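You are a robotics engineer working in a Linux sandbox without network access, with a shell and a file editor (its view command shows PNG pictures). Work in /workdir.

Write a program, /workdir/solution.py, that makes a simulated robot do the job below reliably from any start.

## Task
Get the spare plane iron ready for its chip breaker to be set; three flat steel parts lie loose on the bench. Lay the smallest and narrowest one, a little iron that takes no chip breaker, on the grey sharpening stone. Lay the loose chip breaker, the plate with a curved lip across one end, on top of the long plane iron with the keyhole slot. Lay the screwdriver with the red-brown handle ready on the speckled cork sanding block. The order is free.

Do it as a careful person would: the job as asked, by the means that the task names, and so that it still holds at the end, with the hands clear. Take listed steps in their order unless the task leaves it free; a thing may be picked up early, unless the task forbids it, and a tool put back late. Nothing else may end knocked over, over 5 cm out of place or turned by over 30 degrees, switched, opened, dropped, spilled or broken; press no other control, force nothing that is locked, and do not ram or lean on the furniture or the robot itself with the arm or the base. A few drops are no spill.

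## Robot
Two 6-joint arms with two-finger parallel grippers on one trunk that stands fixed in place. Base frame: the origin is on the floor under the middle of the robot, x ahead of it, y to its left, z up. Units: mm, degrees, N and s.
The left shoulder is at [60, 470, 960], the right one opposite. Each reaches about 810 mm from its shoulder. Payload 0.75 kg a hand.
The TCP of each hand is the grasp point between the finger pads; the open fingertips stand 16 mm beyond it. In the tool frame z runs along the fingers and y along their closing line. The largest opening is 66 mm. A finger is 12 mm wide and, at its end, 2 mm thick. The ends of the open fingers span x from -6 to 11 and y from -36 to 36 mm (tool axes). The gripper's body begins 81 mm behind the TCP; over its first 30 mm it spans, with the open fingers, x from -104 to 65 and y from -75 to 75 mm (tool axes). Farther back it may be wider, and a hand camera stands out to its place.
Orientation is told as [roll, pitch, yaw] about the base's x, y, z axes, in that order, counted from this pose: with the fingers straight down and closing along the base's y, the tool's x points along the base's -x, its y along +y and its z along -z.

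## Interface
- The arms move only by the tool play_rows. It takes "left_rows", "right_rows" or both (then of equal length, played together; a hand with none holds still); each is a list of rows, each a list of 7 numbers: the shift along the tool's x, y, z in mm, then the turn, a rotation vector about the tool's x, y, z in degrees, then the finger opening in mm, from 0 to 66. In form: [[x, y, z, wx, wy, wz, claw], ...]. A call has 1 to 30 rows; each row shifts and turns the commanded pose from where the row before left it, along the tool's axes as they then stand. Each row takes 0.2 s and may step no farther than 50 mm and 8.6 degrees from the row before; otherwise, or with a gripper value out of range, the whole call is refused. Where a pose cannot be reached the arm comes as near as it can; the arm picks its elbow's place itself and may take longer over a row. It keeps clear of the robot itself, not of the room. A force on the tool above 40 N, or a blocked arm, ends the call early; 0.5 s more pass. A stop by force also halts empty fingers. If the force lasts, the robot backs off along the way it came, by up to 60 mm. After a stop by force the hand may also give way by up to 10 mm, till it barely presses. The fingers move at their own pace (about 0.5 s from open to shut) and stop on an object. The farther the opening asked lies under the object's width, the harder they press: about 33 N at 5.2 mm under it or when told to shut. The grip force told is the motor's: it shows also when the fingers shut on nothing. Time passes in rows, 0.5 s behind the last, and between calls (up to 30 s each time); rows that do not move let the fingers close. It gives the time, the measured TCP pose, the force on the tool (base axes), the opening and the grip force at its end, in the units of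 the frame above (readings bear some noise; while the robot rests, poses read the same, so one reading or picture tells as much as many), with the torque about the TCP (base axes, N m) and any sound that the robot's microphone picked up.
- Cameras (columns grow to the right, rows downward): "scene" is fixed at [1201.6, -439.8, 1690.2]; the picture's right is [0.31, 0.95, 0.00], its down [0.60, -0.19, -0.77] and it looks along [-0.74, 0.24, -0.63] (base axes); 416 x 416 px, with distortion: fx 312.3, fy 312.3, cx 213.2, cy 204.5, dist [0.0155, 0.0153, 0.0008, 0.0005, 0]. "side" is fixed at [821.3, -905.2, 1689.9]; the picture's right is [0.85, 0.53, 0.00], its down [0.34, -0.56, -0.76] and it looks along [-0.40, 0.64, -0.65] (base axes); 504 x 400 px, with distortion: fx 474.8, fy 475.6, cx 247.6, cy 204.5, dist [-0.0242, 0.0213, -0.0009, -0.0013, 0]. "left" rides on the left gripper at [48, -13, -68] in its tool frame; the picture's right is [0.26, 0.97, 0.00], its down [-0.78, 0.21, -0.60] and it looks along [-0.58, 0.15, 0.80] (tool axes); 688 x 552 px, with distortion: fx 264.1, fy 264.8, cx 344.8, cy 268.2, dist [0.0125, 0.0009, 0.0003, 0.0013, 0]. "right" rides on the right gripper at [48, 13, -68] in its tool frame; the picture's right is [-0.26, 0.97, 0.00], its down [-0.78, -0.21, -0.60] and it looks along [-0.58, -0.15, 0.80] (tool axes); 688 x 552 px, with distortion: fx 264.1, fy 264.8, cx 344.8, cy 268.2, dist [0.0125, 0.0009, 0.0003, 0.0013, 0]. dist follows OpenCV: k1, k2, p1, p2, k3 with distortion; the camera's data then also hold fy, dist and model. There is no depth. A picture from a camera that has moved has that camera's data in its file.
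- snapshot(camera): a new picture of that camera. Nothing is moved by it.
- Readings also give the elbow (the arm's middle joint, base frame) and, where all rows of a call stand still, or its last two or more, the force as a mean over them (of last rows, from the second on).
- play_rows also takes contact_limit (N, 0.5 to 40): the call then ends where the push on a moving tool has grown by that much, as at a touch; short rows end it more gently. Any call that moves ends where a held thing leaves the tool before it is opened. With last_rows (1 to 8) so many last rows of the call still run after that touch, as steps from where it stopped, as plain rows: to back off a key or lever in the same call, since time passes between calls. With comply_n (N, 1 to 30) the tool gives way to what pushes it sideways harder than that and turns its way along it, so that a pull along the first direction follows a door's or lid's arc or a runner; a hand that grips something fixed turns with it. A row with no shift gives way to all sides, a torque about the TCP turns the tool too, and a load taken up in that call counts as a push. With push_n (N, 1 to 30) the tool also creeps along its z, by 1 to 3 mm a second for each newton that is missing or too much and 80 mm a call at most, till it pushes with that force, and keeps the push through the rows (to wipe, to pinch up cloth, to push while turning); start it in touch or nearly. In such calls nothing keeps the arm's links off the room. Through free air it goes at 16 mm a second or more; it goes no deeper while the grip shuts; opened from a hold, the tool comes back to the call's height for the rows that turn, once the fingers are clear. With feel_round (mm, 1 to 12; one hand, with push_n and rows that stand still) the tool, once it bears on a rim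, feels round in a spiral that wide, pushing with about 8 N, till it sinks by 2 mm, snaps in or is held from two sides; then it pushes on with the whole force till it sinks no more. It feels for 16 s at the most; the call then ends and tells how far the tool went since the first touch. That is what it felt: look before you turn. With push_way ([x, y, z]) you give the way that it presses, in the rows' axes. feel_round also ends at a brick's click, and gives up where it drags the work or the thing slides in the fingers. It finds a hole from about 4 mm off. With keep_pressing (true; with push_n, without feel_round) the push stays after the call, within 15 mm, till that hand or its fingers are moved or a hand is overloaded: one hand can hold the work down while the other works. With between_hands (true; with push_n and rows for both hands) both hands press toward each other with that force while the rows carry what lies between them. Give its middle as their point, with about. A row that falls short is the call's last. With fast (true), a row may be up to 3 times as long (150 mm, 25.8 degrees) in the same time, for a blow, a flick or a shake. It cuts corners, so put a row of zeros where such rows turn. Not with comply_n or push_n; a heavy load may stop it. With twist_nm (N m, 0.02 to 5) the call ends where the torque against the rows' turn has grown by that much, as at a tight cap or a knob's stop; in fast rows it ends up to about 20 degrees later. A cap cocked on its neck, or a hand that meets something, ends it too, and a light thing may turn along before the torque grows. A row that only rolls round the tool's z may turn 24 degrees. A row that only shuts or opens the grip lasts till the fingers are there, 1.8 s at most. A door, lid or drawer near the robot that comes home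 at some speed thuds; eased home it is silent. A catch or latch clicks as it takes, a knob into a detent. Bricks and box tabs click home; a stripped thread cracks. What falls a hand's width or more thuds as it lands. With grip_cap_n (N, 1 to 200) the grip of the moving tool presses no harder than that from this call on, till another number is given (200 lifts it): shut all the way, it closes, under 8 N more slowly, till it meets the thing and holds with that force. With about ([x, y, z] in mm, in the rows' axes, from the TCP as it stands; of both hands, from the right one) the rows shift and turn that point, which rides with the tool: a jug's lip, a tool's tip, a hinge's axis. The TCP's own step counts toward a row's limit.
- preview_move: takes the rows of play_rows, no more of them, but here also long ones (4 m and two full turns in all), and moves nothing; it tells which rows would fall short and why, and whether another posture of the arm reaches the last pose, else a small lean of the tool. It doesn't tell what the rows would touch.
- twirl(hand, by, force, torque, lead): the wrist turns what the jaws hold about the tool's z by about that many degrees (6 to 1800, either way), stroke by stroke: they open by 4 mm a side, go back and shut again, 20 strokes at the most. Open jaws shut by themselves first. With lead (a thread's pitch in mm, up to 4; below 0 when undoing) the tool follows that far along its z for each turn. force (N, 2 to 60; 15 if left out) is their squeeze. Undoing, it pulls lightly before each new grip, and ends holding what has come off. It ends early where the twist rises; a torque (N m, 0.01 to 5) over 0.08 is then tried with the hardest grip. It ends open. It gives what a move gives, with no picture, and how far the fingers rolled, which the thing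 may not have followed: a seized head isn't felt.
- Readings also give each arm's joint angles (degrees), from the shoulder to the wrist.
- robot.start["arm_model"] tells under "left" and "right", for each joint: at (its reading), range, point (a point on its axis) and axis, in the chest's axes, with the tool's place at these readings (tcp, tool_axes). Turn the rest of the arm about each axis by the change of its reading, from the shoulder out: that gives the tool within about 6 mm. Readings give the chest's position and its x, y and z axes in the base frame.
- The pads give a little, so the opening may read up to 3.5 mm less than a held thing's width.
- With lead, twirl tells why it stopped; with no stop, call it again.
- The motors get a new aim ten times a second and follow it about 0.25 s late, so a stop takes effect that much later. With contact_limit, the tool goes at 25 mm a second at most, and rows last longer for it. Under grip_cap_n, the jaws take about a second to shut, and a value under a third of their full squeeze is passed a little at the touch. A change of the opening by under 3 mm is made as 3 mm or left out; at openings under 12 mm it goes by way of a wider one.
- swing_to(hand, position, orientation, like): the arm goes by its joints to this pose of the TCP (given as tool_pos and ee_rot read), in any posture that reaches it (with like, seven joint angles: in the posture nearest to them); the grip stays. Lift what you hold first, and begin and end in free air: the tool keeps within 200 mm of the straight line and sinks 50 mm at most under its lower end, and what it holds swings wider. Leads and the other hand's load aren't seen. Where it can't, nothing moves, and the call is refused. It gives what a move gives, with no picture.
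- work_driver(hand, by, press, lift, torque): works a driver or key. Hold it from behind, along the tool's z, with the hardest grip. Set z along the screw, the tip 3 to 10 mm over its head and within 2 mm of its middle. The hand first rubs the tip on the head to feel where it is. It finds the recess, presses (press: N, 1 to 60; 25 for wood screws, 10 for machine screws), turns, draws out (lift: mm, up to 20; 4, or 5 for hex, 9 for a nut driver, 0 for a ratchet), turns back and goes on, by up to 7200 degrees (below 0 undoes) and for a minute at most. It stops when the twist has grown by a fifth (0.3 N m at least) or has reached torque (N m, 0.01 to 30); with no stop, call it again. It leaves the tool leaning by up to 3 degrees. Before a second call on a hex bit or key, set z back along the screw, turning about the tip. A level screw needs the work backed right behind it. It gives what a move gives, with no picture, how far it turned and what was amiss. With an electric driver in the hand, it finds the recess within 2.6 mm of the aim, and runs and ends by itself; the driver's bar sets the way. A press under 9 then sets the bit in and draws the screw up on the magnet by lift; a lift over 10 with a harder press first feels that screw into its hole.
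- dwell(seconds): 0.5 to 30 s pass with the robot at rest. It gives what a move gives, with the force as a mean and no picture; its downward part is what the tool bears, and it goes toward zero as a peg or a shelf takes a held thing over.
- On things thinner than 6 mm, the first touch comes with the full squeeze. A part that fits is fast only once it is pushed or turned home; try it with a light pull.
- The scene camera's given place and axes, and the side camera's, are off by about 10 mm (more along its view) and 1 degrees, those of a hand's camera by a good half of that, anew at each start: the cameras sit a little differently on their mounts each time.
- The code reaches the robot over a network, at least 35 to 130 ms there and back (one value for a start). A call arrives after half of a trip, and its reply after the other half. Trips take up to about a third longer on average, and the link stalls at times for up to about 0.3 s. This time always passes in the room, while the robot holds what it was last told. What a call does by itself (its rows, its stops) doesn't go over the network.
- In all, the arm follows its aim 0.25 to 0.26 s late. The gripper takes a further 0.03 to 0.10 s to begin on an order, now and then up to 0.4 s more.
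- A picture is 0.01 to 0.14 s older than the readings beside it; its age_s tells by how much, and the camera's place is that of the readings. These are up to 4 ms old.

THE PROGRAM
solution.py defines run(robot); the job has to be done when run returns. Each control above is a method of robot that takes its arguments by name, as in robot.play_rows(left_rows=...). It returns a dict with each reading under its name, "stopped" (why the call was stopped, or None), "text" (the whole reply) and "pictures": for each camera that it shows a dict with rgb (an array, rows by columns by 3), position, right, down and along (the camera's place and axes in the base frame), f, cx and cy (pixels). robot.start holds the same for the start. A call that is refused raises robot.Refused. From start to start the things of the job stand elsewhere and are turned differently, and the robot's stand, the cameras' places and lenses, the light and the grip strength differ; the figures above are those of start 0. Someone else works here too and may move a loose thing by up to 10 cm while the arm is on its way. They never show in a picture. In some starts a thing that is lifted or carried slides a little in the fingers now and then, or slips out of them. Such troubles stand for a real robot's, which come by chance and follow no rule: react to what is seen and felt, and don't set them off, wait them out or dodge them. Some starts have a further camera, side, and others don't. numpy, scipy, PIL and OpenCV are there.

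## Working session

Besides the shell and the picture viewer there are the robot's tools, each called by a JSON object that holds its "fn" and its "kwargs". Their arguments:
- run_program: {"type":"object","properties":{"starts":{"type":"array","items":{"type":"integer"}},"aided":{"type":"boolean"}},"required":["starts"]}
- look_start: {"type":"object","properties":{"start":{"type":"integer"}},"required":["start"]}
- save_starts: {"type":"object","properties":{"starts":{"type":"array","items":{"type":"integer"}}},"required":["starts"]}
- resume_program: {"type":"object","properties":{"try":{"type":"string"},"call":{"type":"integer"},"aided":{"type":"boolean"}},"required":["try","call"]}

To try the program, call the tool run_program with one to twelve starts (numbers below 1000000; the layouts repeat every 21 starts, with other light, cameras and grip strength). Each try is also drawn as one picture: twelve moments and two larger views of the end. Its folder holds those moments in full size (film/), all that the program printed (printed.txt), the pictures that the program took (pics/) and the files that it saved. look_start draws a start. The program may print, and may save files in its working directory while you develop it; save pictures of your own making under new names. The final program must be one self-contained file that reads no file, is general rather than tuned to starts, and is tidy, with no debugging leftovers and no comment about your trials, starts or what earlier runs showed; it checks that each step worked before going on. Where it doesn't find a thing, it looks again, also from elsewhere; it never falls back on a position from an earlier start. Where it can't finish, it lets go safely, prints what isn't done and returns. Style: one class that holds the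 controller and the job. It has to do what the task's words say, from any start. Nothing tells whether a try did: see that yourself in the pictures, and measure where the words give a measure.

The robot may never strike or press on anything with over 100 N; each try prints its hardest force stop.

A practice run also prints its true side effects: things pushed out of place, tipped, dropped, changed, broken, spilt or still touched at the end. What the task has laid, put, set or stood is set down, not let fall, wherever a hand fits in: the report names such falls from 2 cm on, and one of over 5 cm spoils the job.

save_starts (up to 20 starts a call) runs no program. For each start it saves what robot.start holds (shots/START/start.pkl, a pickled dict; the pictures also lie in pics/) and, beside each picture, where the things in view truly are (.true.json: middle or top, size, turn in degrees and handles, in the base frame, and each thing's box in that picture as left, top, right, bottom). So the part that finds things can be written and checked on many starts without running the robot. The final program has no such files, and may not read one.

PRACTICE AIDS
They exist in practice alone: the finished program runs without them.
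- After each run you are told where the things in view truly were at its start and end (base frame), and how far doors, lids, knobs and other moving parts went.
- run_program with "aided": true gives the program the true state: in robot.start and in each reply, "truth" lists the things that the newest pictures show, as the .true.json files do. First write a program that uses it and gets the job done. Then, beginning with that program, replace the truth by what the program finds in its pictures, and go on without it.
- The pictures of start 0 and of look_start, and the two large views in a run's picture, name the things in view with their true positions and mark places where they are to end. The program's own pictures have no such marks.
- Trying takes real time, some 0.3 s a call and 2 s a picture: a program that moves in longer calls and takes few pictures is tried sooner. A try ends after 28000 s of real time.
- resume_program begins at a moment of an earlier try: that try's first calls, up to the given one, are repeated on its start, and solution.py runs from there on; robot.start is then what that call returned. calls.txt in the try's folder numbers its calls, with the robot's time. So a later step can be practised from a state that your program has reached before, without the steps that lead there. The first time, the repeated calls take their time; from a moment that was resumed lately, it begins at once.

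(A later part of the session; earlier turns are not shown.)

View /workdir/runs/044_start2059/film.png

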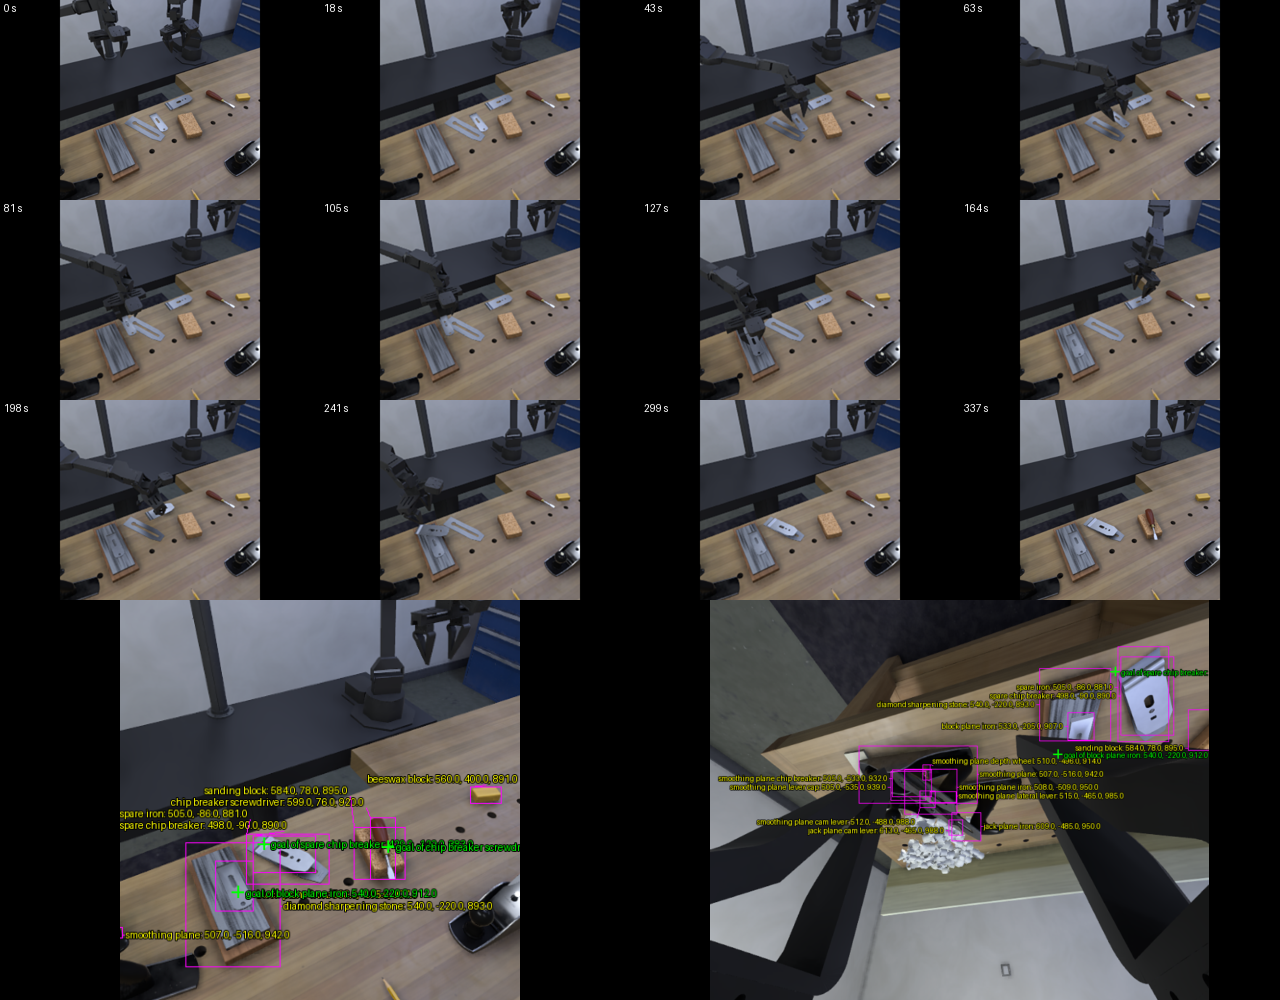

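```bash
cd /workdir && cat runs/044_start2059/printed.txt; sed -n 1,140p solution.py
```

```text
transfer failed: stopped in row 7 (right hand): the held thing left the tool
transfer failed: stopped in row 10 (right hand): the held thing left the tool
transfer failed: stopped in row 6 (right hand): the held thing left the tool
transfer failed: stopped in row 7 (left hand): the held thing left the tool
transfer failed: stopped in row 9 (right hand): the held thing left the tool
transfer failed: stopped in row 7 (right hand): the held thing left the tool
transfer failed: stopped in row 9 (right hand): the held thing left the tool
done
"""Lay the little iron on the stone, the chip breaker on the long iron and the screwdriver on the cork block.

Lengths are in mm and angles in degrees. A pose is a 4 x 4 matrix in the base frame. A thing's own frame has its
origin on the surface under its middle, x along its length (away from the edge, lip or blade) and z up.
"""
import itertools

import cv2
import numpy as np
from scipy.linalg import block_diag
from scipy.ndimage import map_coordinates
from scipy.optimize import linprog
from scipy.spatial import ConvexHull
from scipy.spatial.transform import Rotation

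HANDS = ("left", "right")
BENCH_Z = 880.0

# The arms: shoulders, link lengths and the range of the six joints (the elbow is 0 when stretched).
SHOULDER = {"left": np.array([60.0, 470.0, 960.0]), "right": np.array([60.0, -470.0, 960.0])}
UPPER_ARM, FOREARM, WRIST_TO_TCP = 305.85, 300.0, 199.74
JOINT_LOW = np.array([-170.0, -88.0, 20.0, -165.0, 8.0, -168.0])
JOINT_HIGH = np.array([170.0, 78.0, 160.0, 165.0, 121.0, 168.0])
REACH, EASY_REACH = 598.0, 586.0  # from shoulder to wrist: short of full stretch, and for looking
JOINTS = {"left": slice(0, 6), "right": slice(6, 12)}  # each arm's share in a vector over all joints

# The hands, in the tool frame.
FINGERS_DOWN = np.diag([-1.0, 1.0, -1.0, 1.0])
TIP = np.array([8.2, 0.0, 16.0])  # between the fingertips' corners on the camera's side
TIP_WIDTH, TIP_THICKNESS = 9.7, 2.3
FULL_OPENING = 66.0


# ---------------------------------------------------------------- poses and kinematics

def shift(x=0.0, y=0.0, z=0.0):
    """Translation; the arguments may be arrays."""
    offset = np.stack(np.broadcast_arrays(x, y, z), -1)
    pose = np.tile(np.eye(4), offset.shape[:-1] + (1, 1))
    pose[..., :3, 3] = offset
    return pose


def turn(axis, angle):
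    """Rotation about the axis 'x', 'y' or 'z'; the angle may be an array."""
    angle = np.radians(angle)
    i, j = {"x": (1, 2), "y": (2, 0), "z": (0, 1)}[axis]
    pose = np.tile(np.eye(4), angle.shape + (1, 1))
    pose[..., i, i] = pose[..., j, j] = np.cos(angle)
    pose[..., j, i], pose[..., i, j] = np.sin(angle), -np.sin(angle)
    return pose


def step_pose(step):
    """The pose of a shift and a rotation vector."""
    pose = shift(*step[:3])
    pose[:3, :3] = Rotation.from_rotvec(step[3:], degrees=True).as_matrix()
    return pose


def step_between(a, b):
    """The shift and rotation vector that lead from pose a to pose b, in a's axes."""
    relative = np.linalg.inv(a) @ b
    return np.r_[relative[:3, 3], Rotation.from_matrix(relative[:3, :3]).as_rotvec(degrees=True)]


def apply(pose, points):
    """Points moved by one pose, or by each of many."""
    return np.asarray(points) @ np.swapaxes(pose[..., :3, :3], -1, -2) + (
        pose[:3, 3] if pose.ndim == 2 else pose[..., None, :3, 3])


def heading(pose):
    """The direction of a pose's x, seen from above."""
    return np.degrees(np.arctan2(pose[..., 1, 0], pose[..., 0, 0]))


def bearing(hand, point):
    """The direction from a shoulder to a point, seen from above."""
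    return np.degrees(np.arctan2(*(point - SHOULDER[hand])[1::-1]))


def combinations(*values):
    """One row for each way to choose from these lists of values."""
    return np.array(list(itertools.product(*values)), float)


def wrap(angle):
    return (angle + 180.0) % 360.0 - 180.0


def forward(hand, q):
    """The tool pose at these joint angles."""
    return (shift(*SHOULDER[hand]) @ turn("z", q[0]) @ turn("y", q[1]) @ shift(z=UPPER_ARM) @ turn("y", q[2])
            @ shift(z=FOREARM) @ turn("z", q[3]) @ turn("y", q[4]) @ turn("z", q[5]) @ shift(z=WRIST_TO_TCP))


def slopes_of(measure, q):
    """How a measure changes with each of these joint angles."""
    return (np.array([measure(q + 0.01 * unit) for unit in np.eye(len(q))]) - measure(q)).T / 0.01


def inverse(hand, tool):
    """Joint angles for tool poses, elbow up. Out of reach the elbow's angle is 0."""
    wrist = tool[..., :3, 3] - WRIST_TO_TCP * tool[..., :3, 2] - SHOULDER[hand]
    base = np.degrees(np.arctan2(wrist[..., 1], wrist[..., 0]))
    cosine = np.clip(((wrist ** 2).sum(-1) - UPPER_ARM ** 2 - FOREARM ** 2) / (2 * UPPER_ARM * FOREARM), -1, 1)
    elbow = np.arccos(cosine)
    shoulder = np.degrees(np.arctan2(np.hypot(wrist[..., 0], wrist[..., 1]), wrist[..., 2])
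                          - np.arctan2(FOREARM * np.sin(elbow), UPPER_ARM + FOREARM * cosine))
    elbow = np.degrees(elbow)
    m = turn("y", -shoulder - elbow) @ turn("z", -base) @ tool
    rest = np.degrees([np.arctan2(m[..., 1, 2], m[..., 0, 2]), np.arccos(np.clip(m[..., 2, 2], -1, 1)),
                       np.arctan2(m[..., 2, 1], -m[..., 2, 0])])
    return np.stack([base, shoulder, elbow, *rest], -1)


def hand_pose(x, y, z, direction, tilt):
    """The tool with its fingertips at x, y, z, leaning by tilt so that the fingers point towards direction."""
    return shift(x, y, z) @ turn("z", direction) @ turn("y", -np.asarray(tilt)) @ FINGERS_DOWN @ shift(*-TIP)


PARK = {hand: hand_pose(330, 0.85 * SHOULDER[hand][1], BENCH_Z + 250, 0, 10) for hand in HANDS}


def friction_leads(q):
    """How far each joint's command has to lead it against friction, going backward and going forward."""
    lever = (UPPER_ARM * np.sin(np.radians(q[1])) + FOREARM * np.sin(np.radians(q[1] + q[2]))) / 500
    return (np.array([-0.18, -1.15 - 1.35 * lever, -1.0, -0.25, -0.25, -0.17]),
            np.array([0.18, -0.28, -0.1, 0.2, 0.22, 0.17]))


def offset_doubt(hand):
    """The covariance of the joint readings' errors: degrees each, but only millimetres at the tool together."""
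    q = inverse(hand, hand_pose(500, 0.4 * SHOULDER[hand][1], BENCH_Z + 60, 0, 15))
    slopes = slopes_of(lambda q: forward(hand, q)[:3, 3], q) / 5.0
    return np.linalg.inv(np.diag(np.array([1.0, 0.7, 1.2, 2.2, 2.0, 2.5]) ** -2) + slopes.T @ slopes)


OFFSET_DOUBT = block_diag(*map(offset_doubt, HANDS))
```

{"fn": "run_program", "kwargs": {"starts": [2064,2065,2066,2067,2068,2069,2070,2071,2072,2073,2074], "aided": false}}

```text
start 2064: the program ran to its end; ended at 138 s after 97 calls; force stops 0; side effects: none; picture: runs/045_start2064/film.png
truly, at the start (base frame, mm): block plane iron middle [481.0, -13.0, 881.0], turned -105.0 degrees; diamond sharpening stone middle [522.0, -223.0, 893.0], turned 84.0 degrees; spare chip breaker middle [440.0, 123.0, 888.0], turned 0.0 degrees; spare iron middle [504.0, -82.0, 881.0], turned -63.0 degrees; chip breaker screwdriver middle [392.0, 306.0, 890.0], turned 108.0 degrees; sanding block middle [553.0, 158.0, 895.0], turned -61.0 degrees; spare chip breaker screw middle [440.0, 142.0, 883.0], turned to 179.9 degrees (shut 0.0, open 180.0); beeswax block middle [560.0, 400.0, 891.0], turned 70.0 degrees; smoothing plane lateral lever middle [515.0, -465.0, 985.0], turned to 0.0 degrees (shut -24.0, open 24.0)
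truly, at the end (base frame, mm): block plane iron middle [516.0, -213.0, 907.0], turned -97.0 degrees; diamond sharpening stone middle [522.0, -223.0, 893.0], turned 84.0 degrees; spare chip breaker middle [498.0, -84.0, 891.0], turned -63.0 degrees; spare iron middle [504.0, -82.0, 881.0], turned -63.0 degrees; chip breaker screwdriver middle [559.0, 145.0, 920.0], turned 39.0 degrees; sanding block middle [553.0, 158.0, 895.0], turned -61.0 degrees; smoothing plane cam lever middle [512.0, -488.0, 988.0], turned to -0.0 degrees (shut 0.0, open 95.0); smoothing plane iron middle [508.0, -509.0, 950.0], turned -8.0 degrees; smoothing plane lever cap middle [505.0, -535.0, 939.0], turned -8.0 degrees; smoothing plane middle [507.0, -516.0, 942.0], turned -8.0 degrees; smoothing plane depth wheel middle [510.0, -496.0, 914.0], turned to 60.0 degrees (shut -120.0, open 240.0); smoothing plane chip breaker middle [505.0, -533.0, 932.0], turned -8.0 degrees; jack plane cam lever middle [613.0, -465.0, 988.0], turned to -0.0 degrees (shut 0.0, open 95.0); jack plane lateral lever middle [616.0, -442.0, 986.0], turned to 0.0 degrees (shut -24.0, open 24.0); beeswax block middle [560.0, 400.0, 891.0], turned 70.0 degrees; jack plane iron middle [609.0, -485.0, 950.0], turned -9.0 degrees
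truly, parts that move: spare chip breaker screw turns from 0 (shut) to 180 (open) degrees: 179.9 at the start, 178.6 to 180 on the way, 178.6 at the end; smoothing plane lateral lever turns from -24 (shut) to 24 (open) degrees: 0 at the start, 0 to 0 on the way, 0 at the end; smoothing plane cam lever turns from 0 (shut) to 95 (open) degrees: -0 at the start, -0 to -0 on the way, -0 at the end; smoothing plane depth wheel turns from -120 (shut) to 240 (open) degrees: 60 at the start, 60 to 60 on the way, 60 at the end; jack plane cam lever turns from 0 (shut) to 95 (open) degrees: -0 at the start, -0 to -0 on the way, -0 at the end; jack plane lateral lever turns from -24 (shut) to 24 (open) degrees: 0 at the start, 0 to 0 on the way, 0 at the end; short jack plane depth wheel turns from -120 (shut) to 240 (open) degrees: 60 at the start, 60 to 60 on the way, 60 at the end; short jack plane cam lever turns from 0 (shut) to 95 (open) degrees: -0 at the start, -0 to -0 on the way, -0 at the end
done

start 2065: the program ran to its end; ended at 125 s after 86 calls; force stops 0; side effects: none; picture: runs/045_start2065/film.png
truly, at the start (base frame, mm): block plane iron middle [545.0, -34.0, 881.0], turned -48.0 degrees; diamond sharpening stone middle [540.0, -270.0, 893.0], turned 90.0 degrees; spare chip breaker middle [440.0, 73.0, 888.0], turned 0.0 degrees; spare iron middle [504.0, -132.0, 881.0], turned -63.0 degrees; chip breaker screwdriver middle [457.0, 343.0, 890.0], turned 150.0 degrees; sanding block middle [558.0, 107.0, 895.0], turned -55.0 degrees; spare chip breaker screw middle [440.0, 92.0, 883.0], turned to 179.9 degrees (shut 0.0, open 180.0); beeswax block middle [560.0, 350.0, 891.0], turned 70.0 degrees
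truly, at the end (base frame, mm): block plane iron middle [541.0, -269.0, 907.0], turned -90.0 degrees; diamond sharpening stone middle [540.0, -270.0, 893.0], turned 90.0 degrees; spare chip breaker middle [497.0, -134.0, 890.0], turned -63.0 degrees; spare iron middle [504.0, -132.0, 881.0], turned -63.0 degrees; chip breaker screwdriver middle [565.0, 93.0, 920.0], turned 46.0 degrees; sanding block middle [558.0, 107.0, 895.0], turned -54.0 degrees; smoothing plane lateral lever middle [515.0, -515.0, 985.0], turned to 0.0 degrees (shut -24.0, open 24.0); smoothing plane cam lever middle [512.0, -538.0, 988.0], turned to -0.0 degrees (shut 0.0, open 95.0); smoothing plane iron middle [508.0, -559.0, 950.0], turned -8.0 degrees; smoothing plane depth wheel middle [510.0, -546.0, 914.0], turned to 60.0 degrees (shut -120.0, open 240.0); smoothing plane middle [507.0, -566.0, 942.0], turned -8.0 degrees; smoothing plane lever cap middle [505.0, -585.0, 939.0], turned -8.0 degrees; smoothing plane chip breaker middle [505.0, -583.0, 932.0], turned -8.0 degrees; jack plane cam lever middle [613.0, -515.0, 988.0], turned to -0.0 degrees (shut 0.0, open 95.0); beeswax block middle [560.0, 350.0, 891.0], turned 70.0 degrees; jack plane iron middle [609.0, -535.0, 950.0], turned -9.0 degrees
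truly, parts that move: spare chip breaker screw turns from 0 (shut) to 180 (open) degrees: 179.9 at the start, 179.7 to 180 on the way, 179.7 at the end; smoothing plane cam lever turns from 0 (shut) to 95 (open) degrees: -0 at the start, -0 to -0 on the way, -0 at the end; smoothing plane depth wheel turns from -120 (shut) to 240 (open) degrees: 60 at the start, 60 to 60 on the way, 60 at the end; jack plane lateral lever turns from -24 (shut) to 24 (open) degrees: 0 at the start, 0 to 0 on the way, 0 at the end; jack plane cam lever turns from 0 (shut) to 95 (open) degrees: -0 at the start, -0 to -0 on the way, -0 at the end; smoothing plane lateral lever turns from -24 (shut) to 24 (open) degrees: 0 at the start, 0 to 0 on the way, 0 at the end; short jack plane cam lever turns from 0 (shut) to 95 (open) degrees: -0 at the start, -0 to -0 on the way, -0 at the end; short jack plane depth wheel turns from -120 (shut) to 240 (open) degrees: 60 at the start, 60 to 60 on the way, 60 at the end
done

start 2066: the program ran to its end; ended at 150 s after 107 calls; force stops 0; side effects: none; picture: runs/045_start2066/film.png
truly, at the start (base frame, mm): block plane iron middle [401.0, -7.0, 881.0], turned 112.0 degrees; diamond sharpening stone middle [507.0, -146.0, 893.0], turned 89.0 degrees; spare chip breaker middle [390.0, 173.0, 888.0], turned 0.0 degrees; spare iron middle [454.0, -32.0, 883.0], turned -63.0 degrees; chip breaker screwdriver middle [352.0, 358.0, 890.0], turned 0.0 degrees; sanding block middle [542.0, 239.0, 895.0], turned 46.0 degrees; spare chip breaker screw middle [390.0, 192.0, 883.0], turned to 179.9 degrees (shut 0.0, open 180.0); beeswax block middle [510.0, 450.0, 891.0], turned 70.0 degrees
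truly, at the end (base frame, mm): block plane iron middle [506.0, -141.0, 907.0], turned 89.0 degrees; diamond sharpening stone middle [507.0, -146.0, 893.0], turned 89.0 degrees; spare chip breaker middle [447.0, -35.0, 891.0], turned -63.0 degrees; spare iron middle [456.0, -34.0, 881.0], turned -63.0 degrees; chip breaker screwdriver middle [555.0, 249.0, 920.0], turned 135.0 degrees; sanding block middle [542.0, 239.0, 895.0], turned 46.0 degrees; smoothing plane cam lever middle [462.0, -438.0, 988.0], turned to -0.0 degrees (shut 0.0, open 95.0); smoothing plane lateral lever middle [465.0, -415.0, 985.0], turned to 0.0 degrees (shut -24.0, open 24.0); smoothing plane iron middle [458.0, -459.0, 950.0], turned -8.0 degrees; smoothing plane lever cap middle [455.0, -485.0, 939.0], turned -8.0 degrees; smoothing plane chip breaker middle [455.0, -483.0, 932.0], turned -8.0 degrees; smoothing plane middle [457.0, -466.0, 942.0], turned -8.0 degrees; smoothing plane depth wheel middle [460.0, -446.0, 914.0], turned to 60.0 degrees (shut -120.0, open 240.0); jack plane cam lever middle [563.0, -415.0, 988.0], turned to -0.0 degrees (shut 0.0, open 95.0); jack plane lateral lever middle [566.0, -392.0, 986.0], turned to 0.0 degrees (shut -24.0, open 24.0); jack plane iron middle [559.0, -435.0, 950.0], turned -9.0 degrees
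truly, parts that move: spare chip breaker screw turns from 0 (shut) to 180 (open) degrees: 179.9 at the start, 179.3 to 179.9 on the way, 179.5 at the end; smoothing plane cam lever turns from 0 (shut) to 95 (open) degrees: -0 at the start, -0 to -0 on the way, -0 at the end; jack plane cam lever turns from 0 (shut) to 95 (open) degrees: -0 at the start, -0 to -0 on the way, -0 at the end; jack plane lateral lever turns from -24 (shut) to 24 (open) degrees: 0 at the start, 0 to 0 on the way, 0 at the end; jack plane depth wheel turns from -120 (shut) to 240 (open) degrees: 60 at the start, 60 to 60 on the way, 60 at the end; smoothing plane lateral lever turns from -24 (shut) to 24 (open) degrees: 0 at the start, 0 to 0 on the way, 0 at the end; smoothing plane depth wheel turns from -120 (shut) to 240 (open) degrees: 60 at the start, 60 to 60 on the way, 60 at the end; short jack plane cam lever turns from 0 (shut) to 95 (open) degrees: -0 at the start, -0 to -0 on the way, -0 at the end
done

start 2067: the program ran to its end; ended at 205 s after 134 calls; force stops 0; side effects: none; picture: runs/045_start2067/film.png
truly, at the start (base frame, mm): block plane iron middle [511.0, 39.0, 881.0], turned -117.0 degrees; diamond sharpening stone middle [609.0, -159.0, 893.0], turned -87.0 degrees; spare chip breaker middle [490.0, 173.0, 888.0], turned 0.0 degrees; spare iron middle [554.0, -32.0, 881.0], turned -63.0 degrees; chip breaker screwdriver middle [487.0, 450.0, 890.0], turned 165.0 degrees; sanding block middle [650.0, 238.0, 895.0], turned 17.0 degrees; spare chip breaker screw middle [490.0, 192.0, 883.0], turned to 179.9 degrees (shut 0.0, open 180.0); smoothing plane lever cap middle [555.0, -485.0, 939.0], turned -8.0 degrees; smoothing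 plane chip breaker middle [555.0, -483.0, 932.0], turned -8.0 degrees; poplar batten middle [599.0, -586.0, 884.0], turned -7.0 degrees; smoothing plane iron middle [558.0, -459.0, 950.0], turned -8.0 degrees; smoothing plane cam lever middle [562.0, -438.0, 988.0], turned to -0.0 degrees (shut 0.0, open 95.0); smoothing plane middle [557.0, -466.0, 942.0], turned -8.0 degrees; smoothing plane depth wheel middle [560.0, -446.0, 914.0], turned to 60.0 degrees (shut -120.0, open 240.0); jack plane lever cap middle [655.0, -461.0, 939.0], turned -9.0 degrees; jack plane chip breaker middle [656.0, -458.0, 933.0], turned -9.0 degrees
truly, at the end (base frame, mm): block plane iron middle [597.0, -145.0, 907.0], turned 93.0 degrees; diamond sharpening stone middle [609.0, -159.0, 893.0], turned -87.0 degrees; spare chip breaker middle [546.0, -36.0, 890.0], turned -63.0 degrees; spare iron middle [555.0, -32.0, 881.0], turned -63.0 degrees; chip breaker screwdriver middle [665.0, 245.0, 920.0], turned 98.0 degrees; sanding block middle [650.0, 238.0, 895.0], turned 17.0 degrees; smoothing plane cam lever middle [562.0, -438.0, 988.0], turned to -0.0 degrees (shut 0.0, open 95.0); smoothing plane iron middle [558.0, -459.0, 950.0], turned -8.0 degrees; smoothing plane lever cap middle [555.0, -485.0, 939.0], turned -8.0 degrees; smoothing plane chip breaker middle [555.0, -483.0, 932.0], turned -8.0 degrees; smoothing plane middle [557.0, -466.0, 942.0], turned -8.0 degrees; smoothing plane depth wheel middle [560.0, -446.0, 914.0], turned to 60.0 degrees (shut -120.0, open 240.0); jack plane cam lever middle [663.0, -415.0, 988.0], turned to -0.0 degrees (shut 0.0, open 95.0); beeswax block middle [610.0, 450.0, 891.0], turned 70.0 degrees; jack plane iron middle [659.0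, -435.0, 950.0], turned -9.0 degrees; jack plane lever cap middle [655.0, -461.0, 939.0], turned -9.0 degrees
truly, parts that move: spare chip breaker screw turns from 0 (shut) to 180 (open) degrees: 179.9 at the start, 179.9 to 180 on the way, 179.9 at the end; smoothing plane cam lever turns from 0 (shut) to 95 (open) degrees: -0 at the start, -0 to -0 on the way, -0 at the end; smoothing plane depth wheel turns from -120 (shut) to 240 (open) degrees: 60 at the start, 60 to 60 on the way, 60 at the end; jack plane cam lever turns from 0 (shut) to 95 (open) degrees: -0 at the start, -0 to -0 on the way, -0 at the end; jack plane lateral lever turns from -24 (shut) to 24 (open) degrees: 0 at the start, 0 to 0 on the way, 0 at the end; smoothing plane lateral lever turns from -24 (shut) to 24 (open) degrees: 0 at the start, 0 to 0 on the way, 0 at the end; jack plane depth wheel turns from -120 (shut) to 240 (open) degrees: 60 at the start, 60 to 60 on the way, 60 at the end; short jack plane cam lever turns from 0 (shut) to 95 (open) degrees: -0 at the start, -0 to -0 on the way, -0 at the end
done

start 2068: the program ran to its end; ended at 122 s after 80 calls; force stops 0; side effects: none; picture: runs/045_start2068/film.png
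truly, at the start (base frame, mm): block plane iron middle [499.0, -67.0, 881.0], turned -89.0 degrees; diamond sharpening stone middle [509.0, -256.0, 893.0], turned 85.0 degrees; spare chip breaker middle [440.0, 73.0, 888.0], turned 0.0 degrees; spare iron middle [504.0, -132.0, 881.0], turned -63.0 degrees; chip breaker screwdriver middle [361.0, 248.0, 890.0], turned 12.0 degrees; sanding block middle [554.0, 27.0, 895.0], turned -21.0 degrees; beeswax block middle [560.0, 350.0, 891.0], turned 70.0 degrees
truly, at the end (base frame, mm): block plane iron middle [509.0, -254.0, 907.0], turned -95.0 degrees; diamond sharpening stone middle [509.0, -256.0, 893.0], turned 84.0 degrees; spare chip breaker middle [495.0, -135.0, 891.0], turned -63.0 degrees; spare iron middle [504.0, -132.0, 881.0], turned -63.0 degrees; chip breaker screwdriver middle [571.0, 24.0, 920.0], turned 59.0 degrees; sanding block middle [554.0, 27.0, 895.0], turned -21.0 degrees; smoothing plane lateral lever middle [515.0, -515.0, 985.0], turned to 0.0 degrees (shut -24.0, open 24.0); smoothing plane cam lever middle [512.0, -538.0, 988.0], turned to -0.0 degrees (shut 0.0, open 95.0); smoothing plane iron middle [508.0, -559.0, 950.0], turned -8.0 degrees; smoothing plane depth wheel middle [510.0, -546.0, 914.0], turned to 60.0 degrees (shut -120.0, open 240.0); smoothing plane middle [507.0, -566.0, 942.0], turned -8.0 degrees; smoothing plane lever cap middle [505.0, -585.0, 939.0], turned -8.0 degrees; smoothing plane chip breaker middle [505.0, -583.0, 932.0], turned -8.0 degrees; jack plane cam lever middle [613.0, -515.0, 988.0], turned to -0.0 degrees (shut 0.0, open 95.0); beeswax block middle [560.0, 350.0, 891.0], turned 70.0 degrees; jack plane iron middle [609.0, -535.0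, 950.0], turned -9.0 degrees
truly, parts that move: smoothing plane depth wheel turns from -120 (shut) to 240 (open) degrees: 60 at the start, 60 to 60 on the way, 60 at the end; jack plane lateral lever turns from -24 (shut) to 24 (open) degrees: 0 at the start, 0 to 0 on the way, 0 at the end; jack plane cam lever turns from 0 (shut) to 95 (open) degrees: -0 at the start, -0 to -0 on the way, -0 at the end; jack plane depth wheel turns from -120 (shut) to 240 (open) degrees: 60 at the start, 60 to 60 on the way, 60 at the end; spare chip breaker screw turns from 0 (shut) to 180 (open) degrees: 179.9 at the start, 178.9 to 179.9 on the way, 178.9 at the end; smoothing plane lateral lever turns from -24 (shut) to 24 (open) degrees: 0 at the start, 0 to 0 on the way, 0 at the end; short jack plane cam lever turns from 0 (shut) to 95 (open) degrees: -0 at the start, -0 to -0 on the way, -0 at the end; short jack plane depth wheel turns from -120 (shut) to 240 (open) degrees: 60 at the start, 60 to 60 on the way, 60 at the end
done

start 2069: the program ran to its end; ended at 234 s after 162 calls; force stops 0; side effects: none; picture: runs/045_start2069/film.png
truly, at the start (base frame, mm): block plane iron middle [498.0, 40.0, 881.0], turned -135.0 degrees; diamond sharpening stone middle [590.0, -170.0, 893.0], turned 90.0 degrees; spare chip breaker middle [490.0, 173.0, 888.0], turned 0.0 degrees; spare iron middle [554.0, -32.0, 881.0], turned -63.0 degrees; chip breaker screwdriver middle [508.0, 289.0, 890.0], turned 85.0 degrees; sanding block middle [650.0, 177.0, 895.0], turned -121.0 degrees; spare chip breaker screw middle [490.0, 192.0, 883.0], turned to 179.9 degrees (shut 0.0, open 180.0)
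truly, at the end (base frame, mm): block plane iron middle [585.0, -158.0, 907.0], turned 89.0 degrees; diamond sharpening stone middle [590.0, -170.0, 893.0], turned 90.0 degrees; spare chip breaker middle [546.0, -36.0, 890.0], turned -63.0 degrees; spare iron middle [554.0, -31.0, 881.0], turned -63.0 degrees; chip breaker screwdriver middle [668.0, 174.0, 920.0], turned 99.0 degrees; sanding block middle [650.0, 177.0, 895.0], turned -121.0 degrees; smoothing plane cam lever middle [562.0, -438.0, 988.0], turned to -0.0 degrees (shut 0.0, open 95.0); smoothing plane lateral lever middle [565.0, -415.0, 985.0], turned to 0.0 degrees (shut -24.0, open 24.0); smoothing plane iron middle [558.0, -459.0, 950.0], turned -8.0 degrees; smoothing plane lever cap middle [555.0, -485.0, 939.0], turned -8.0 degrees; smoothing plane chip breaker middle [555.0, -483.0, 932.0], turned -8.0 degrees; smoothing plane middle [557.0, -466.0, 942.0], turned -8.0 degrees; smoothing plane depth wheel middle [560.0, -446.0, 914.0], turned to 60.0 degrees (shut -120.0, open 240.0); jack plane cam lever middle [663.0, -415.0, 988.0], turned to -0.0 degrees (shut 0.0, open 95.0); jack plane lateral lever middle [666.0, -392.0, 986.0], turned to 0.0 degrees (shut -24.0, open 24.0); beeswax block middle [610.0, 450.0, 891.0], turned 70.0 degrees
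truly, parts that move: spare chip breaker screw turns from 0 (shut) to 180 (open) degrees: 179.9 at the start, 179.9 to 180 on the way, 180 at the end; smoothing plane cam lever turns from 0 (shut) to 95 (open) degrees: -0 at the start, -0 to -0 on the way, -0 at the end; smoothing plane lateral lever turns from -24 (shut) to 24 (open) degrees: 0 at the start, 0 to 0 on the way, 0 at the end; jack plane lateral lever turns from -24 (shut) to 24 (open) degrees: 0 at the start, 0 to 0 on the way, 0 at the end; smoothing plane depth wheel turns from -120 (shut) to 240 (open) degrees: 60 at the start, 60 to 60 on the way, 60 at the end; jack plane cam lever turns from 0 (shut) to 95 (open) degrees: -0 at the start, -0 to -0 on the way, -0 at the end; jack plane depth wheel turns from -120 (shut) to 240 (open) degrees: 60 at the start, 60 to 60 on the way, 60 at the end; short jack plane cam lever turns from 0 (shut) to 95 (open) degrees: -0 at the start, -0 to -0 on the way, -0 at the end
transfer failed: stopped in row 6 (left hand): the held thing left the tool
done

start 2070: the program ran to its end; ended at 152 s after 100 calls; force stops 0; side effects: none; picture: runs/045_start2070/film.png
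truly, at the start (base frame, mm): block plane iron middle [604.0, -53.0, 881.0], turned -63.0 degrees; diamond sharpening stone middle [629.0, -251.0, 893.0], turned 89.0 degrees; spare chip breaker middle [490.0, 73.0, 888.0], turned 0.0 degrees; spare iron middle [554.0, -132.0, 881.0], turned -63.0 degrees; chip breaker screwdriver middle [465.0, 333.0, 890.0], turned 124.0 degrees; sanding block middle [679.0, 155.0, 895.0], turned 7.0 degrees
truly, at the end (base frame, mm): block plane iron middle [629.0, -249.0, 907.0], turned -92.0 degrees; diamond sharpening stone middle [629.0, -251.0, 893.0], turned 89.0 degrees; spare chip breaker middle [547.0, -135.0, 890.0], turned -63.0 degrees; spare iron middle [554.0, -132.0, 881.0], turned -63.0 degrees; chip breaker screwdriver middle [693.0, 146.0, 920.0], turned 68.0 degrees; sanding block middle [679.0, 155.0, 895.0], turned 7.0 degrees; smoothing plane lateral lever middle [565.0, -515.0, 985.0], turned to 0.0 degrees (shut -24.0, open 24.0); smoothing plane cam lever middle [562.0, -538.0, 988.0], turned to -0.0 degrees (shut 0.0, open 95.0); smoothing plane iron middle [558.0, -559.0, 950.0], turned -8.0 degrees; smoothing plane depth wheel middle [560.0, -546.0, 914.0], turned to 60.0 degrees (shut -120.0, open 240.0); smoothing plane middle [557.0, -566.0, 942.0], turned -8.0 degrees; smoothing plane lever cap middle [555.0, -585.0, 939.0], turned -8.0 degrees; smoothing plane chip breaker middle [555.0, -583.0, 932.0], turned -8.0 degrees; beeswax block middle [610.0, 350.0, 891.0], turned 70.0 degrees; jack plane cam lever middle [663.0, -515.0, 988.0], turned to -0.0 degrees (shut 0.0, open 95.0); jack plane iron middle [659.0, -535.0, 950.0], turned -9.0 degrees
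truly, parts that move: smoothing plane lateral lever turns from -24 (shut) to 24 (open) degrees: 0 at the start, 0 to 0 on the way, 0 at the end; smoothing plane cam lever turns from 0 (shut) to 95 (open) degrees: -0 at the start, -0 to -0 on the way, -0 at the end; smoothing plane depth wheel turns from -120 (shut) to 240 (open) degrees: 60 at the start, 60 to 60 on the way, 60 at the end; jack plane cam lever turns from 0 (shut) to 95 (open) degrees: -0 at the start, -0 to -0 on the way, -0 at the end; spare chip breaker screw turns from 0 (shut) to 180 (open) degrees: 179.9 at the start, 179.3 to 180 on the way, 179.5 at the end; short jack plane depth wheel turns from -120 (shut) to 240 (open) degrees: 60 at the start, 60 to 60 on the way, 60 at the end; short jack plane cam lever turns from 0 (shut) to 95 (open) degrees: -0 at the start, -0 to -0 on the way, -0 at the end; short jack plane lateral lever turns from -24 (shut) to 24 (open) degrees: 0 at the start, 0 to 0 on the way, 0 at the end
done

start 2071: the program ran to its end; ended at 106 s after 74 calls; force stops 0; side effects: none; picture: runs/045_start2071/film.png
truly, at the start (base frame, mm): block plane iron middle [440.0, -59.0, 881.0], turned 66.0 degrees; diamond sharpening stone middle [540.0, -270.0, 893.0], turned 90.0 degrees; spare chip breaker middle [440.0, 73.0, 888.0], turned 0.0 degrees; spare iron middle [504.0, -132.0, 881.0], turned -63.0 degrees; chip breaker screwdriver middle [560.0, 218.0, 890.0], turned 50.0 degrees; sanding block middle [535.0, 63.0, 895.0], turned 108.0 degrees; spare chip breaker screw middle [440.0, 92.0, 883.0], turned to 179.9 degrees (shut 0.0, open 180.0); beeswax block middle [560.0, 350.0, 891.0], turned 70.0 degrees; smoothing plane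 lateral lever middle [515.0, -515.0, 985.0], turned to 0.0 degrees (shut -24.0, open 24.0)
truly, at the end (base frame, mm): block plane iron middle [540.0, -265.0, 907.0], turned 90.0 degrees; diamond sharpening stone middle [540.0, -270.0, 893.0], turned 90.0 degrees; spare chip breaker middle [498.0, -134.0, 890.0], turned -63.0 degrees; spare iron middle [504.0, -132.0, 881.0], turned -63.0 degrees; chip breaker screwdriver middle [537.0, 49.0, 920.0], turned 28.0 degrees; sanding block middle [535.0, 63.0, 895.0], turned 108.0 degrees; smoothing plane cam lever middle [512.0, -538.0, 988.0], turned to -0.0 degrees (shut 0.0, open 95.0); smoothing plane iron middle [508.0, -559.0, 950.0], turned -8.0 degrees; smoothing plane middle [507.0, -566.0, 942.0], turned -8.0 degrees; smoothing plane lever cap middle [505.0, -585.0, 939.0], turned -8.0 degrees; jack plane lateral lever middle [616.0, -492.0, 986.0], turned to 0.0 degrees (shut -24.0, open 24.0); smoothing plane chip breaker middle [505.0, -583.0, 932.0], turned -8.0 degrees; jack plane cam lever middle [613.0, -515.0, 988.0], turned to -0.0 degrees (shut 0.0, open 95.0); beeswax block middle [560.0, 350.0, 891.0], turned 70.0 degrees; jack plane iron middle [609.0, -535.0, 950.0], turned -9.0 degrees; jack plane lever cap middle [605.0, -561.0, 939.0], turned -9.0 degrees
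truly, parts that move: spare chip breaker screw turns from 0 (shut) to 180 (open) degrees: 179.9 at the start, 179.5 to 179.9 on the way, 179.5 at the end; smoothing plane lateral lever turns from -24 (shut) to 24 (open) degrees: 0 at the start, 0 to 0 on the way, 0 at the end; smoothing plane depth wheel turns from -120 (shut) to 240 (open) degrees: 60 at the start, 60 to 60 on the way, 60 at the end; smoothing plane cam lever turns from 0 (shut) to 95 (open) degrees: -0 at the start, -0 to -0 on the way, -0 at the end; jack plane lateral lever turns from -24 (shut) to 24 (open) degrees: 0 at the start, 0 to 0 on the way, 0 at the end; jack plane cam lever turns from 0 (shut) to 95 (open) degrees: -0 at the start, -0 to -0 on the way, -0 at the end; short jack plane depth wheel turns from -120 (shut) to 240 (open) degrees: 60 at the start, 60 to 60 on the way, 60 at the end; short jack plane cam lever turns from 0 (shut) to 95 (open) degrees: -0 at the start, -0 to -0 on the way, -0 at the end
done

start 2072: the program ran to its end; ended at 232 s after 163 calls; force stops 0; side effects: none; picture: runs/045_start2072/film.png
truly, at the start (base frame, mm): block plane iron middle [487.0, -3.0, 881.0], turned -49.0 degrees; diamond sharpening stone middle [553.0, -232.0, 893.0], turned -91.0 degrees; spare chip breaker middle [440.0, 123.0, 888.0], turned 0.0 degrees; spare iron middle [504.0, -82.0, 881.0], turned -63.0 degrees; chip breaker screwdriver middle [418.0, 284.0, 890.0], turned -45.0 degrees; sanding block middle [609.0, 126.0, 895.0], turned 1.0 degrees; spare chip breaker screw middle [440.0, 142.0, 883.0], turned to 179.9 degrees (shut 0.0, open 180.0); beeswax block middle [560.0, 400.0, 891.0], turned 70.0 degrees
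truly, at the end (base frame, mm): block plane iron middle [553.0, -225.0, 907.0], turned -91.0 degrees; diamond sharpening stone middle [553.0, -232.0, 893.0], turned -91.0 degrees; spare chip breaker middle [495.0, -78.0, 891.0], turned -64.0 degrees; spare iron middle [503.0, -75.0, 881.0], turned -64.0 degrees; chip breaker screwdriver middle [626.0, 127.0, 920.0], turned 82.0 degrees; sanding block middle [609.0, 126.0, 895.0], turned 2.0 degrees; smoothing plane lateral lever middle [515.0, -465.0, 985.0], turned to 0.0 degrees (shut -24.0, open 24.0); smoothing plane cam lever middle [512.0, -488.0, 988.0], turned to -0.0 degrees (shut 0.0, open 95.0); smoothing plane iron middle [508.0, -509.0, 950.0], turned -8.0 degrees; smoothing plane lever cap middle [505.0, -535.0, 939.0], turned -8.0 degrees; smoothing plane middle [507.0, -516.0, 942.0], turned -8.0 degrees; smoothing plane depth wheel middle [510.0, -496.0, 914.0], turned to 60.0 degrees (shut -120.0, open 240.0); smoothing plane chip breaker middle [505.0, -533.0, 932.0], turned -8.0 degrees; jack plane cam lever middle [613.0, -465.0, 988.0], turned to -0.0 degrees (shut 0.0, open 95.0); beeswax block middle [560.0, 400.0, 891.0], turned 70.0 degrees; jack plane iron middle [609.0, -485.0, 950.0], turned -9.0 degrees
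truly, parts that move: spare chip breaker screw turns from 0 (shut) to 180 (open) degrees: 179.9 at the start, 179.9 to 180 on the way, 179.9 at the end; smoothing plane depth wheel turns from -120 (shut) to 240 (open) degrees: 60 at the start, 60 to 60 on the way, 60 at the end; smoothing plane lateral lever turns from -24 (shut) to 24 (open) degrees: 0 at the start, 0 to 0 on the way, 0 at the end; smoothing plane cam lever turns from 0 (shut) to 95 (open) degrees: -0 at the start, -0 to -0 on the way, -0 at the end; jack plane cam lever turns from 0 (shut) to 95 (open) degrees: -0 at the start, -0 to -0 on the way, -0 at the end; jack plane lateral lever turns from -24 (shut) to 24 (open) degrees: 0 at the start, 0 to 0 on the way, 0 at the end; jack plane depth wheel turns from -120 (shut) to 240 (open) degrees: 60 at the start, 60 to 60 on the way, 60 at the end; short jack plane cam lever turns from 0 (shut) to 95 (open) degrees: -0 at the start, -0 to -0 on the way, -0 at the end
transfer failed: stopped in row 10 (right hand): the held thing left the tool
transfer failed: it has moved
transfer failed: stopped in row 7 (right hand): the held thing left the tool
done

start 2073: the program ran to its end; ended at 298 s after 218 calls; force stops 1, the hardest at 40 N; side effects: none; picture: runs/045_start2073/film.png
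truly, at the start (base frame, mm): block plane iron middle [453.0, -7.0, 881.0], turned -118.0 degrees; diamond sharpening stone middle [500.0, -233.0, 893.0], turned 88.0 degrees; spare chip breaker middle [440.0, 123.0, 888.0], turned 0.0 degrees; spare iron middle [504.0, -82.0, 881.0], turned -63.0 degrees; chip breaker screwdriver middle [456.0, 312.0, 890.0], turned -82.0 degrees; sanding block middle [589.0, 49.0, 895.0], turned -10.0 degrees; spare chip breaker screw middle [440.0, 142.0, 883.0], turned to 179.9 degrees (shut 0.0, open 180.0); smoothing plane lateral lever middle [515.0, -465.0, 985.0], turned to 0.0 degrees (shut -24.0, open 24.0); smoothing plane cam lever middle [512.0, -488.0, 988.0], turned to -0.0 degrees (shut 0.0, open 95.0); smoothing plane iron middle [508.0, -509.0, 950.0], turned -8.0 degrees; smoothing plane middle [507.0, -516.0, 942.0], turned -8.0 degrees; jack plane cam lever middle [613.0, -465.0, 988.0], turned to -0.0 degrees (shut 0.0, open 95.0)
truly, at the end (base frame, mm): block plane iron middle [501.0, -231.0, 907.0], turned -92.0 degrees; diamond sharpening stone middle [500.0, -233.0, 893.0], turned 88.0 degrees; spare chip breaker middle [495.0, -85.0, 891.0], turned -63.0 degrees; spare iron middle [504.0, -82.0, 881.0], turned -63.0 degrees; chip breaker screwdriver middle [599.0, 52.0, 920.0], turned 70.0 degrees; sanding block middle [588.0, 42.0, 895.0], turned -8.0 degrees; smoothing plane lateral lever middle [515.0, -465.0, 985.0], turned to 0.0 degrees (shut -24.0, open 24.0); smoothing plane cam lever middle [512.0, -488.0, 988.0], turned to -0.0 degrees (shut 0.0, open 95.0); smoothing plane iron middle [508.0, -509.0, 950.0], turned -8.0 degrees; smoothing plane lever cap middle [505.0, -535.0, 939.0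], turned -8.0 degrees; smoothing plane middle [507.0, -516.0, 942.0], turned -8.0 degrees; smoothing plane depth wheel middle [510.0, -496.0, 914.0], turned to 60.0 degrees (shut -120.0, open 240.0); smoothing plane chip breaker middle [505.0, -533.0, 932.0], turned -8.0 degrees; jack plane cam lever middle [613.0, -465.0, 988.0], turned to -0.0 degrees (shut 0.0, open 95.0); beeswax block middle [560.0, 400.0, 891.0], turned 70.0 degrees; jack plane iron middle [609.0, -485.0, 950.0], turned -9.0 degrees
truly, parts that move: spare chip breaker screw turns from 0 (shut) to 180 (open) degrees: 179.9 at the start, 178.2 to 180 on the way, 179.1 at the end; smoothing plane lateral lever turns from -24 (shut) to 24 (open) degrees: 0 at the start, 0 to 0 on the way, 0 at the end; smoothing plane cam lever turns from 0 (shut) to 95 (open) degrees: -0 at the start, -0 to -0 on the way, -0 at the end; jack plane cam lever turns from 0 (shut) to 95 (open) degrees: -0 at the start, -0 to -0 on the way, -0 at the end; smoothing plane depth wheel turns from -120 (shut) to 240 (open) degrees: 60 at the start, 60 to 60 on the way, 60 at the end; short jack plane depth wheel turns from -120 (shut) to 240 (open) degrees: 60 at the start, 60 to 60 on the way, 60 at the end; short jack plane cam lever turns from 0 (shut) to 95 (open) degrees: -0 at the start, -0 to -0 on the way, -0 at the end; jack plane depth wheel turns from -120 (shut) to 240 (open) degrees: 60 at the start, 60 to 60 on the way, 60 at the end
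transfer failed: stopped in row 5 (left hand): the held thing left the tool
transfer failed: it has moved
transfer failed: stopped in row 7 (right hand): the held thing left the tool
transfer failed: stopped in row 7 (left hand): the held thing left the tool
done

start 2074: the program ran to its end; ended at 189 s after 129 calls; force stops 0; side effects: none; picture: runs/045_start2074/film.png
truly, at the start (base frame, mm): block plane iron middle [510.0, 30.0, 881.0], turned -59.0 degrees; diamond sharpening stone middle [559.0, -168.0, 893.0], turned 98.0 degrees; spare chip breaker middle [440.0, 173.0, 888.0], turned 0.0 degrees; spare iron middle [504.0, -32.0, 881.0], turned -63.0 degrees; chip breaker screwdriver middle [483.0, 310.0, 890.0], turned 92.0 degrees; sanding block middle [549.0, 165.0, 895.0], turned -14.0 degrees; spare chip breaker screw middle [440.0, 192.0, 883.0], turned to 179.9 degrees (shut 0.0, open 180.0); beeswax block middle [560.0, 450.0, 891.0], turned 70.0 degrees; smoothing plane lateral lever middle [515.0, -415.0, 985.0], turned to 0.0 degrees (shut -24.0, open 24.0)
truly, at the end (base frame, mm): block plane iron middle [554.0, -163.0, 907.0], turned -82.0 degrees; diamond sharpening stone middle [559.0, -168.0, 893.0], turned 98.0 degrees; spare chip breaker middle [496.0, -36.0, 890.0], turned -63.0 degrees; spare iron middle [504.0, -32.0, 881.0], turned -63.0 degrees; chip breaker screwdriver middle [563.0, 159.0, 920.0], turned 76.0 degrees; sanding block middle [549.0, 165.0, 895.0], turned -14.0 degrees; smoothing plane cam lever middle [512.0, -438.0, 988.0], turned to -0.0 degrees (shut 0.0, open 95.0); smoothing plane lateral lever middle [515.0, -415.0, 985.0], turned to 0.0 degrees (shut -24.0, open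 24.0); smoothing plane iron middle [508.0, -459.0, 950.0], turned -8.0 degrees; smoothing plane lever cap middle [505.0, -485.0, 939.0], turned -8.0 degrees; smoothing plane chip breaker middle [505.0, -483.0, 932.0], turned -8.0 degrees; smoothing plane middle [507.0, -466.0, 942.0], turned -8.0 degrees; smoothing plane depth wheel middle [510.0, -446.0, 914.0], turned to 60.0 degrees (shut -120.0, open 240.0); jack plane cam lever middle [613.0, -415.0, 988.0], turned to -0.0 degrees (shut 0.0, open 95.0); jack plane lateral lever middle [616.0, -392.0, 986.0], turned to 0.0 degrees (shut -24.0, open 24.0); beeswax block middle [560.0, 450.0, 891.0], turned 70.0 degrees
truly, parts that move: spare chip breaker screw turns from 0 (shut) to 180 (open) degrees: 179.9 at the start, 178.2 to 179.9 on the way, 178.6 at the end; smoothing plane lateral lever turns from -24 (shut) to 24 (open) degrees: 0 at the start, 0 to 0 on the way, 0 at the end; smoothing plane cam lever turns from 0 (shut) to 95 (open) degrees: -0 at the start, -0 to -0 on the way, -0 at the end; smoothing plane depth wheel turns from -120 (shut) to 240 (open) degrees: 60 at the start, 60 to 60 on the way, 60 at the end; jack plane cam lever turns from 0 (shut) to 95 (open) degrees: -0 at the start, -0 to -0 on the way, -0 at the end; short jack plane depth wheel turns from -120 (shut) to 240 (open) degrees: 60 at the start, 60 to 60 on the way, 60 at the end; short jack plane cam lever turns from 0 (shut) to 95 (open) degrees: -0 at the start, -0 to -0 on the way, -0 at the end; short jack plane lateral lever turns from -24 (shut) to 24 (open) degrees: 0 at the start, 0 to 0 on the way, 0 at the end
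done
```

View /workdir/runs/045_start2073/film.png

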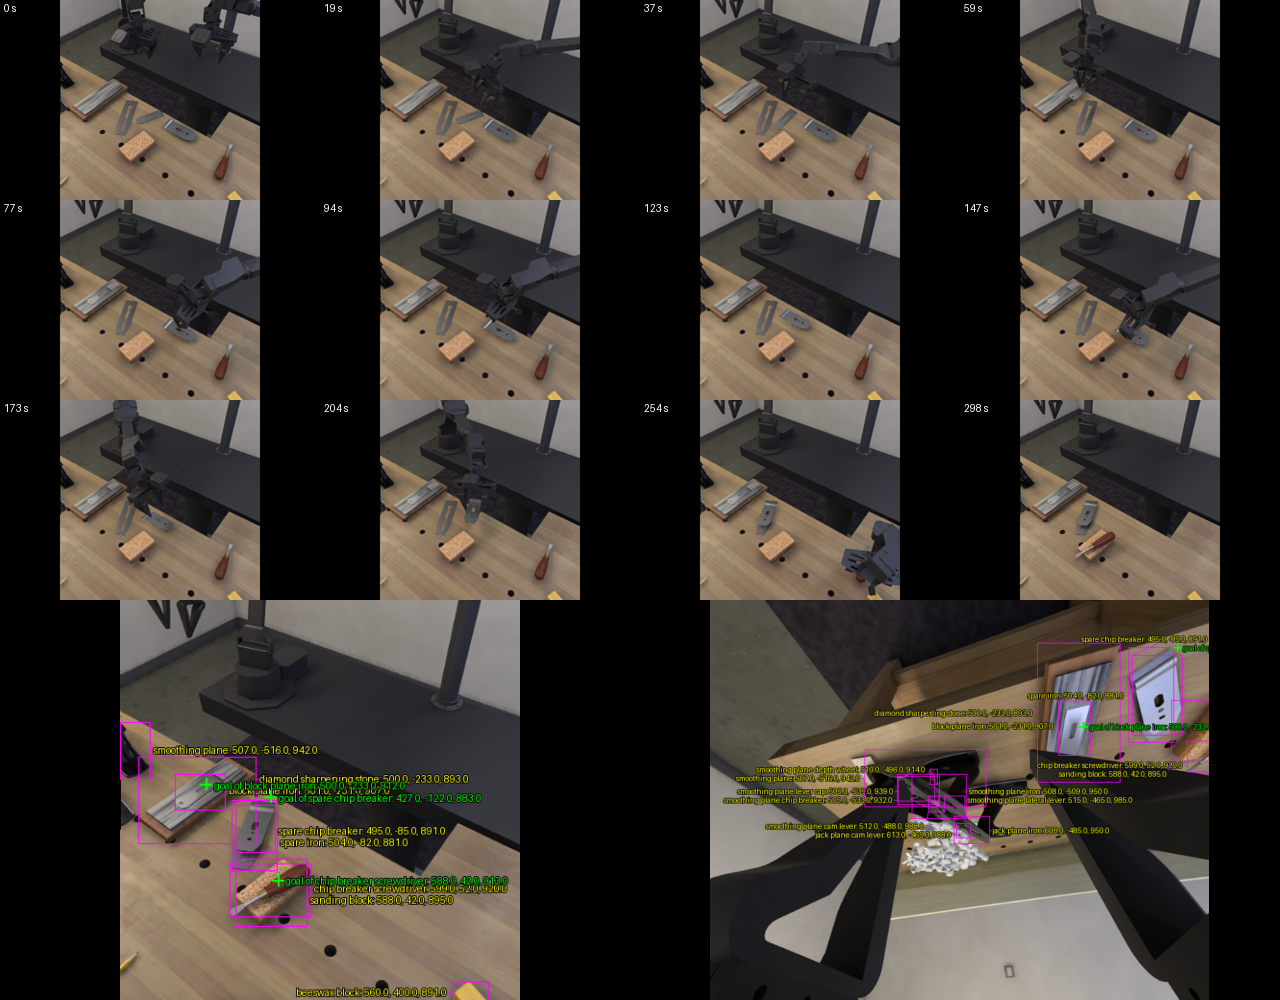

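```bash
cd /workdir && ls runs/045_start2073 runs/045_start2073/film; cut -c1-220 runs/045_start2073/calls.txt | grep -n -i -E "stop|force|left the" | head -30; wc -l runs/045_start2073/calls.txt; head -5 runs/045_start2073/calls.txt | cut -c1-300
```

```text
runs/045_start2073:
calls.txt
film
film.png
pics
printed.txt
solution.py

runs/045_start2073/film:
00_0s.png
01_19s.png
02_37s.png
03_59s.png
04_77s.png
05_94s.png
06_123s.png
07_147s.png
08_173s.png
09_204s.png
10_254s.png
11_298s.png
218 runs/045_start2073/calls.txt
1 1.6 s swing_to
2 3.1 s swing_to
3 5.0 s play_rows
4 5.1 s snapshot
5 9.5 s play_rows
```

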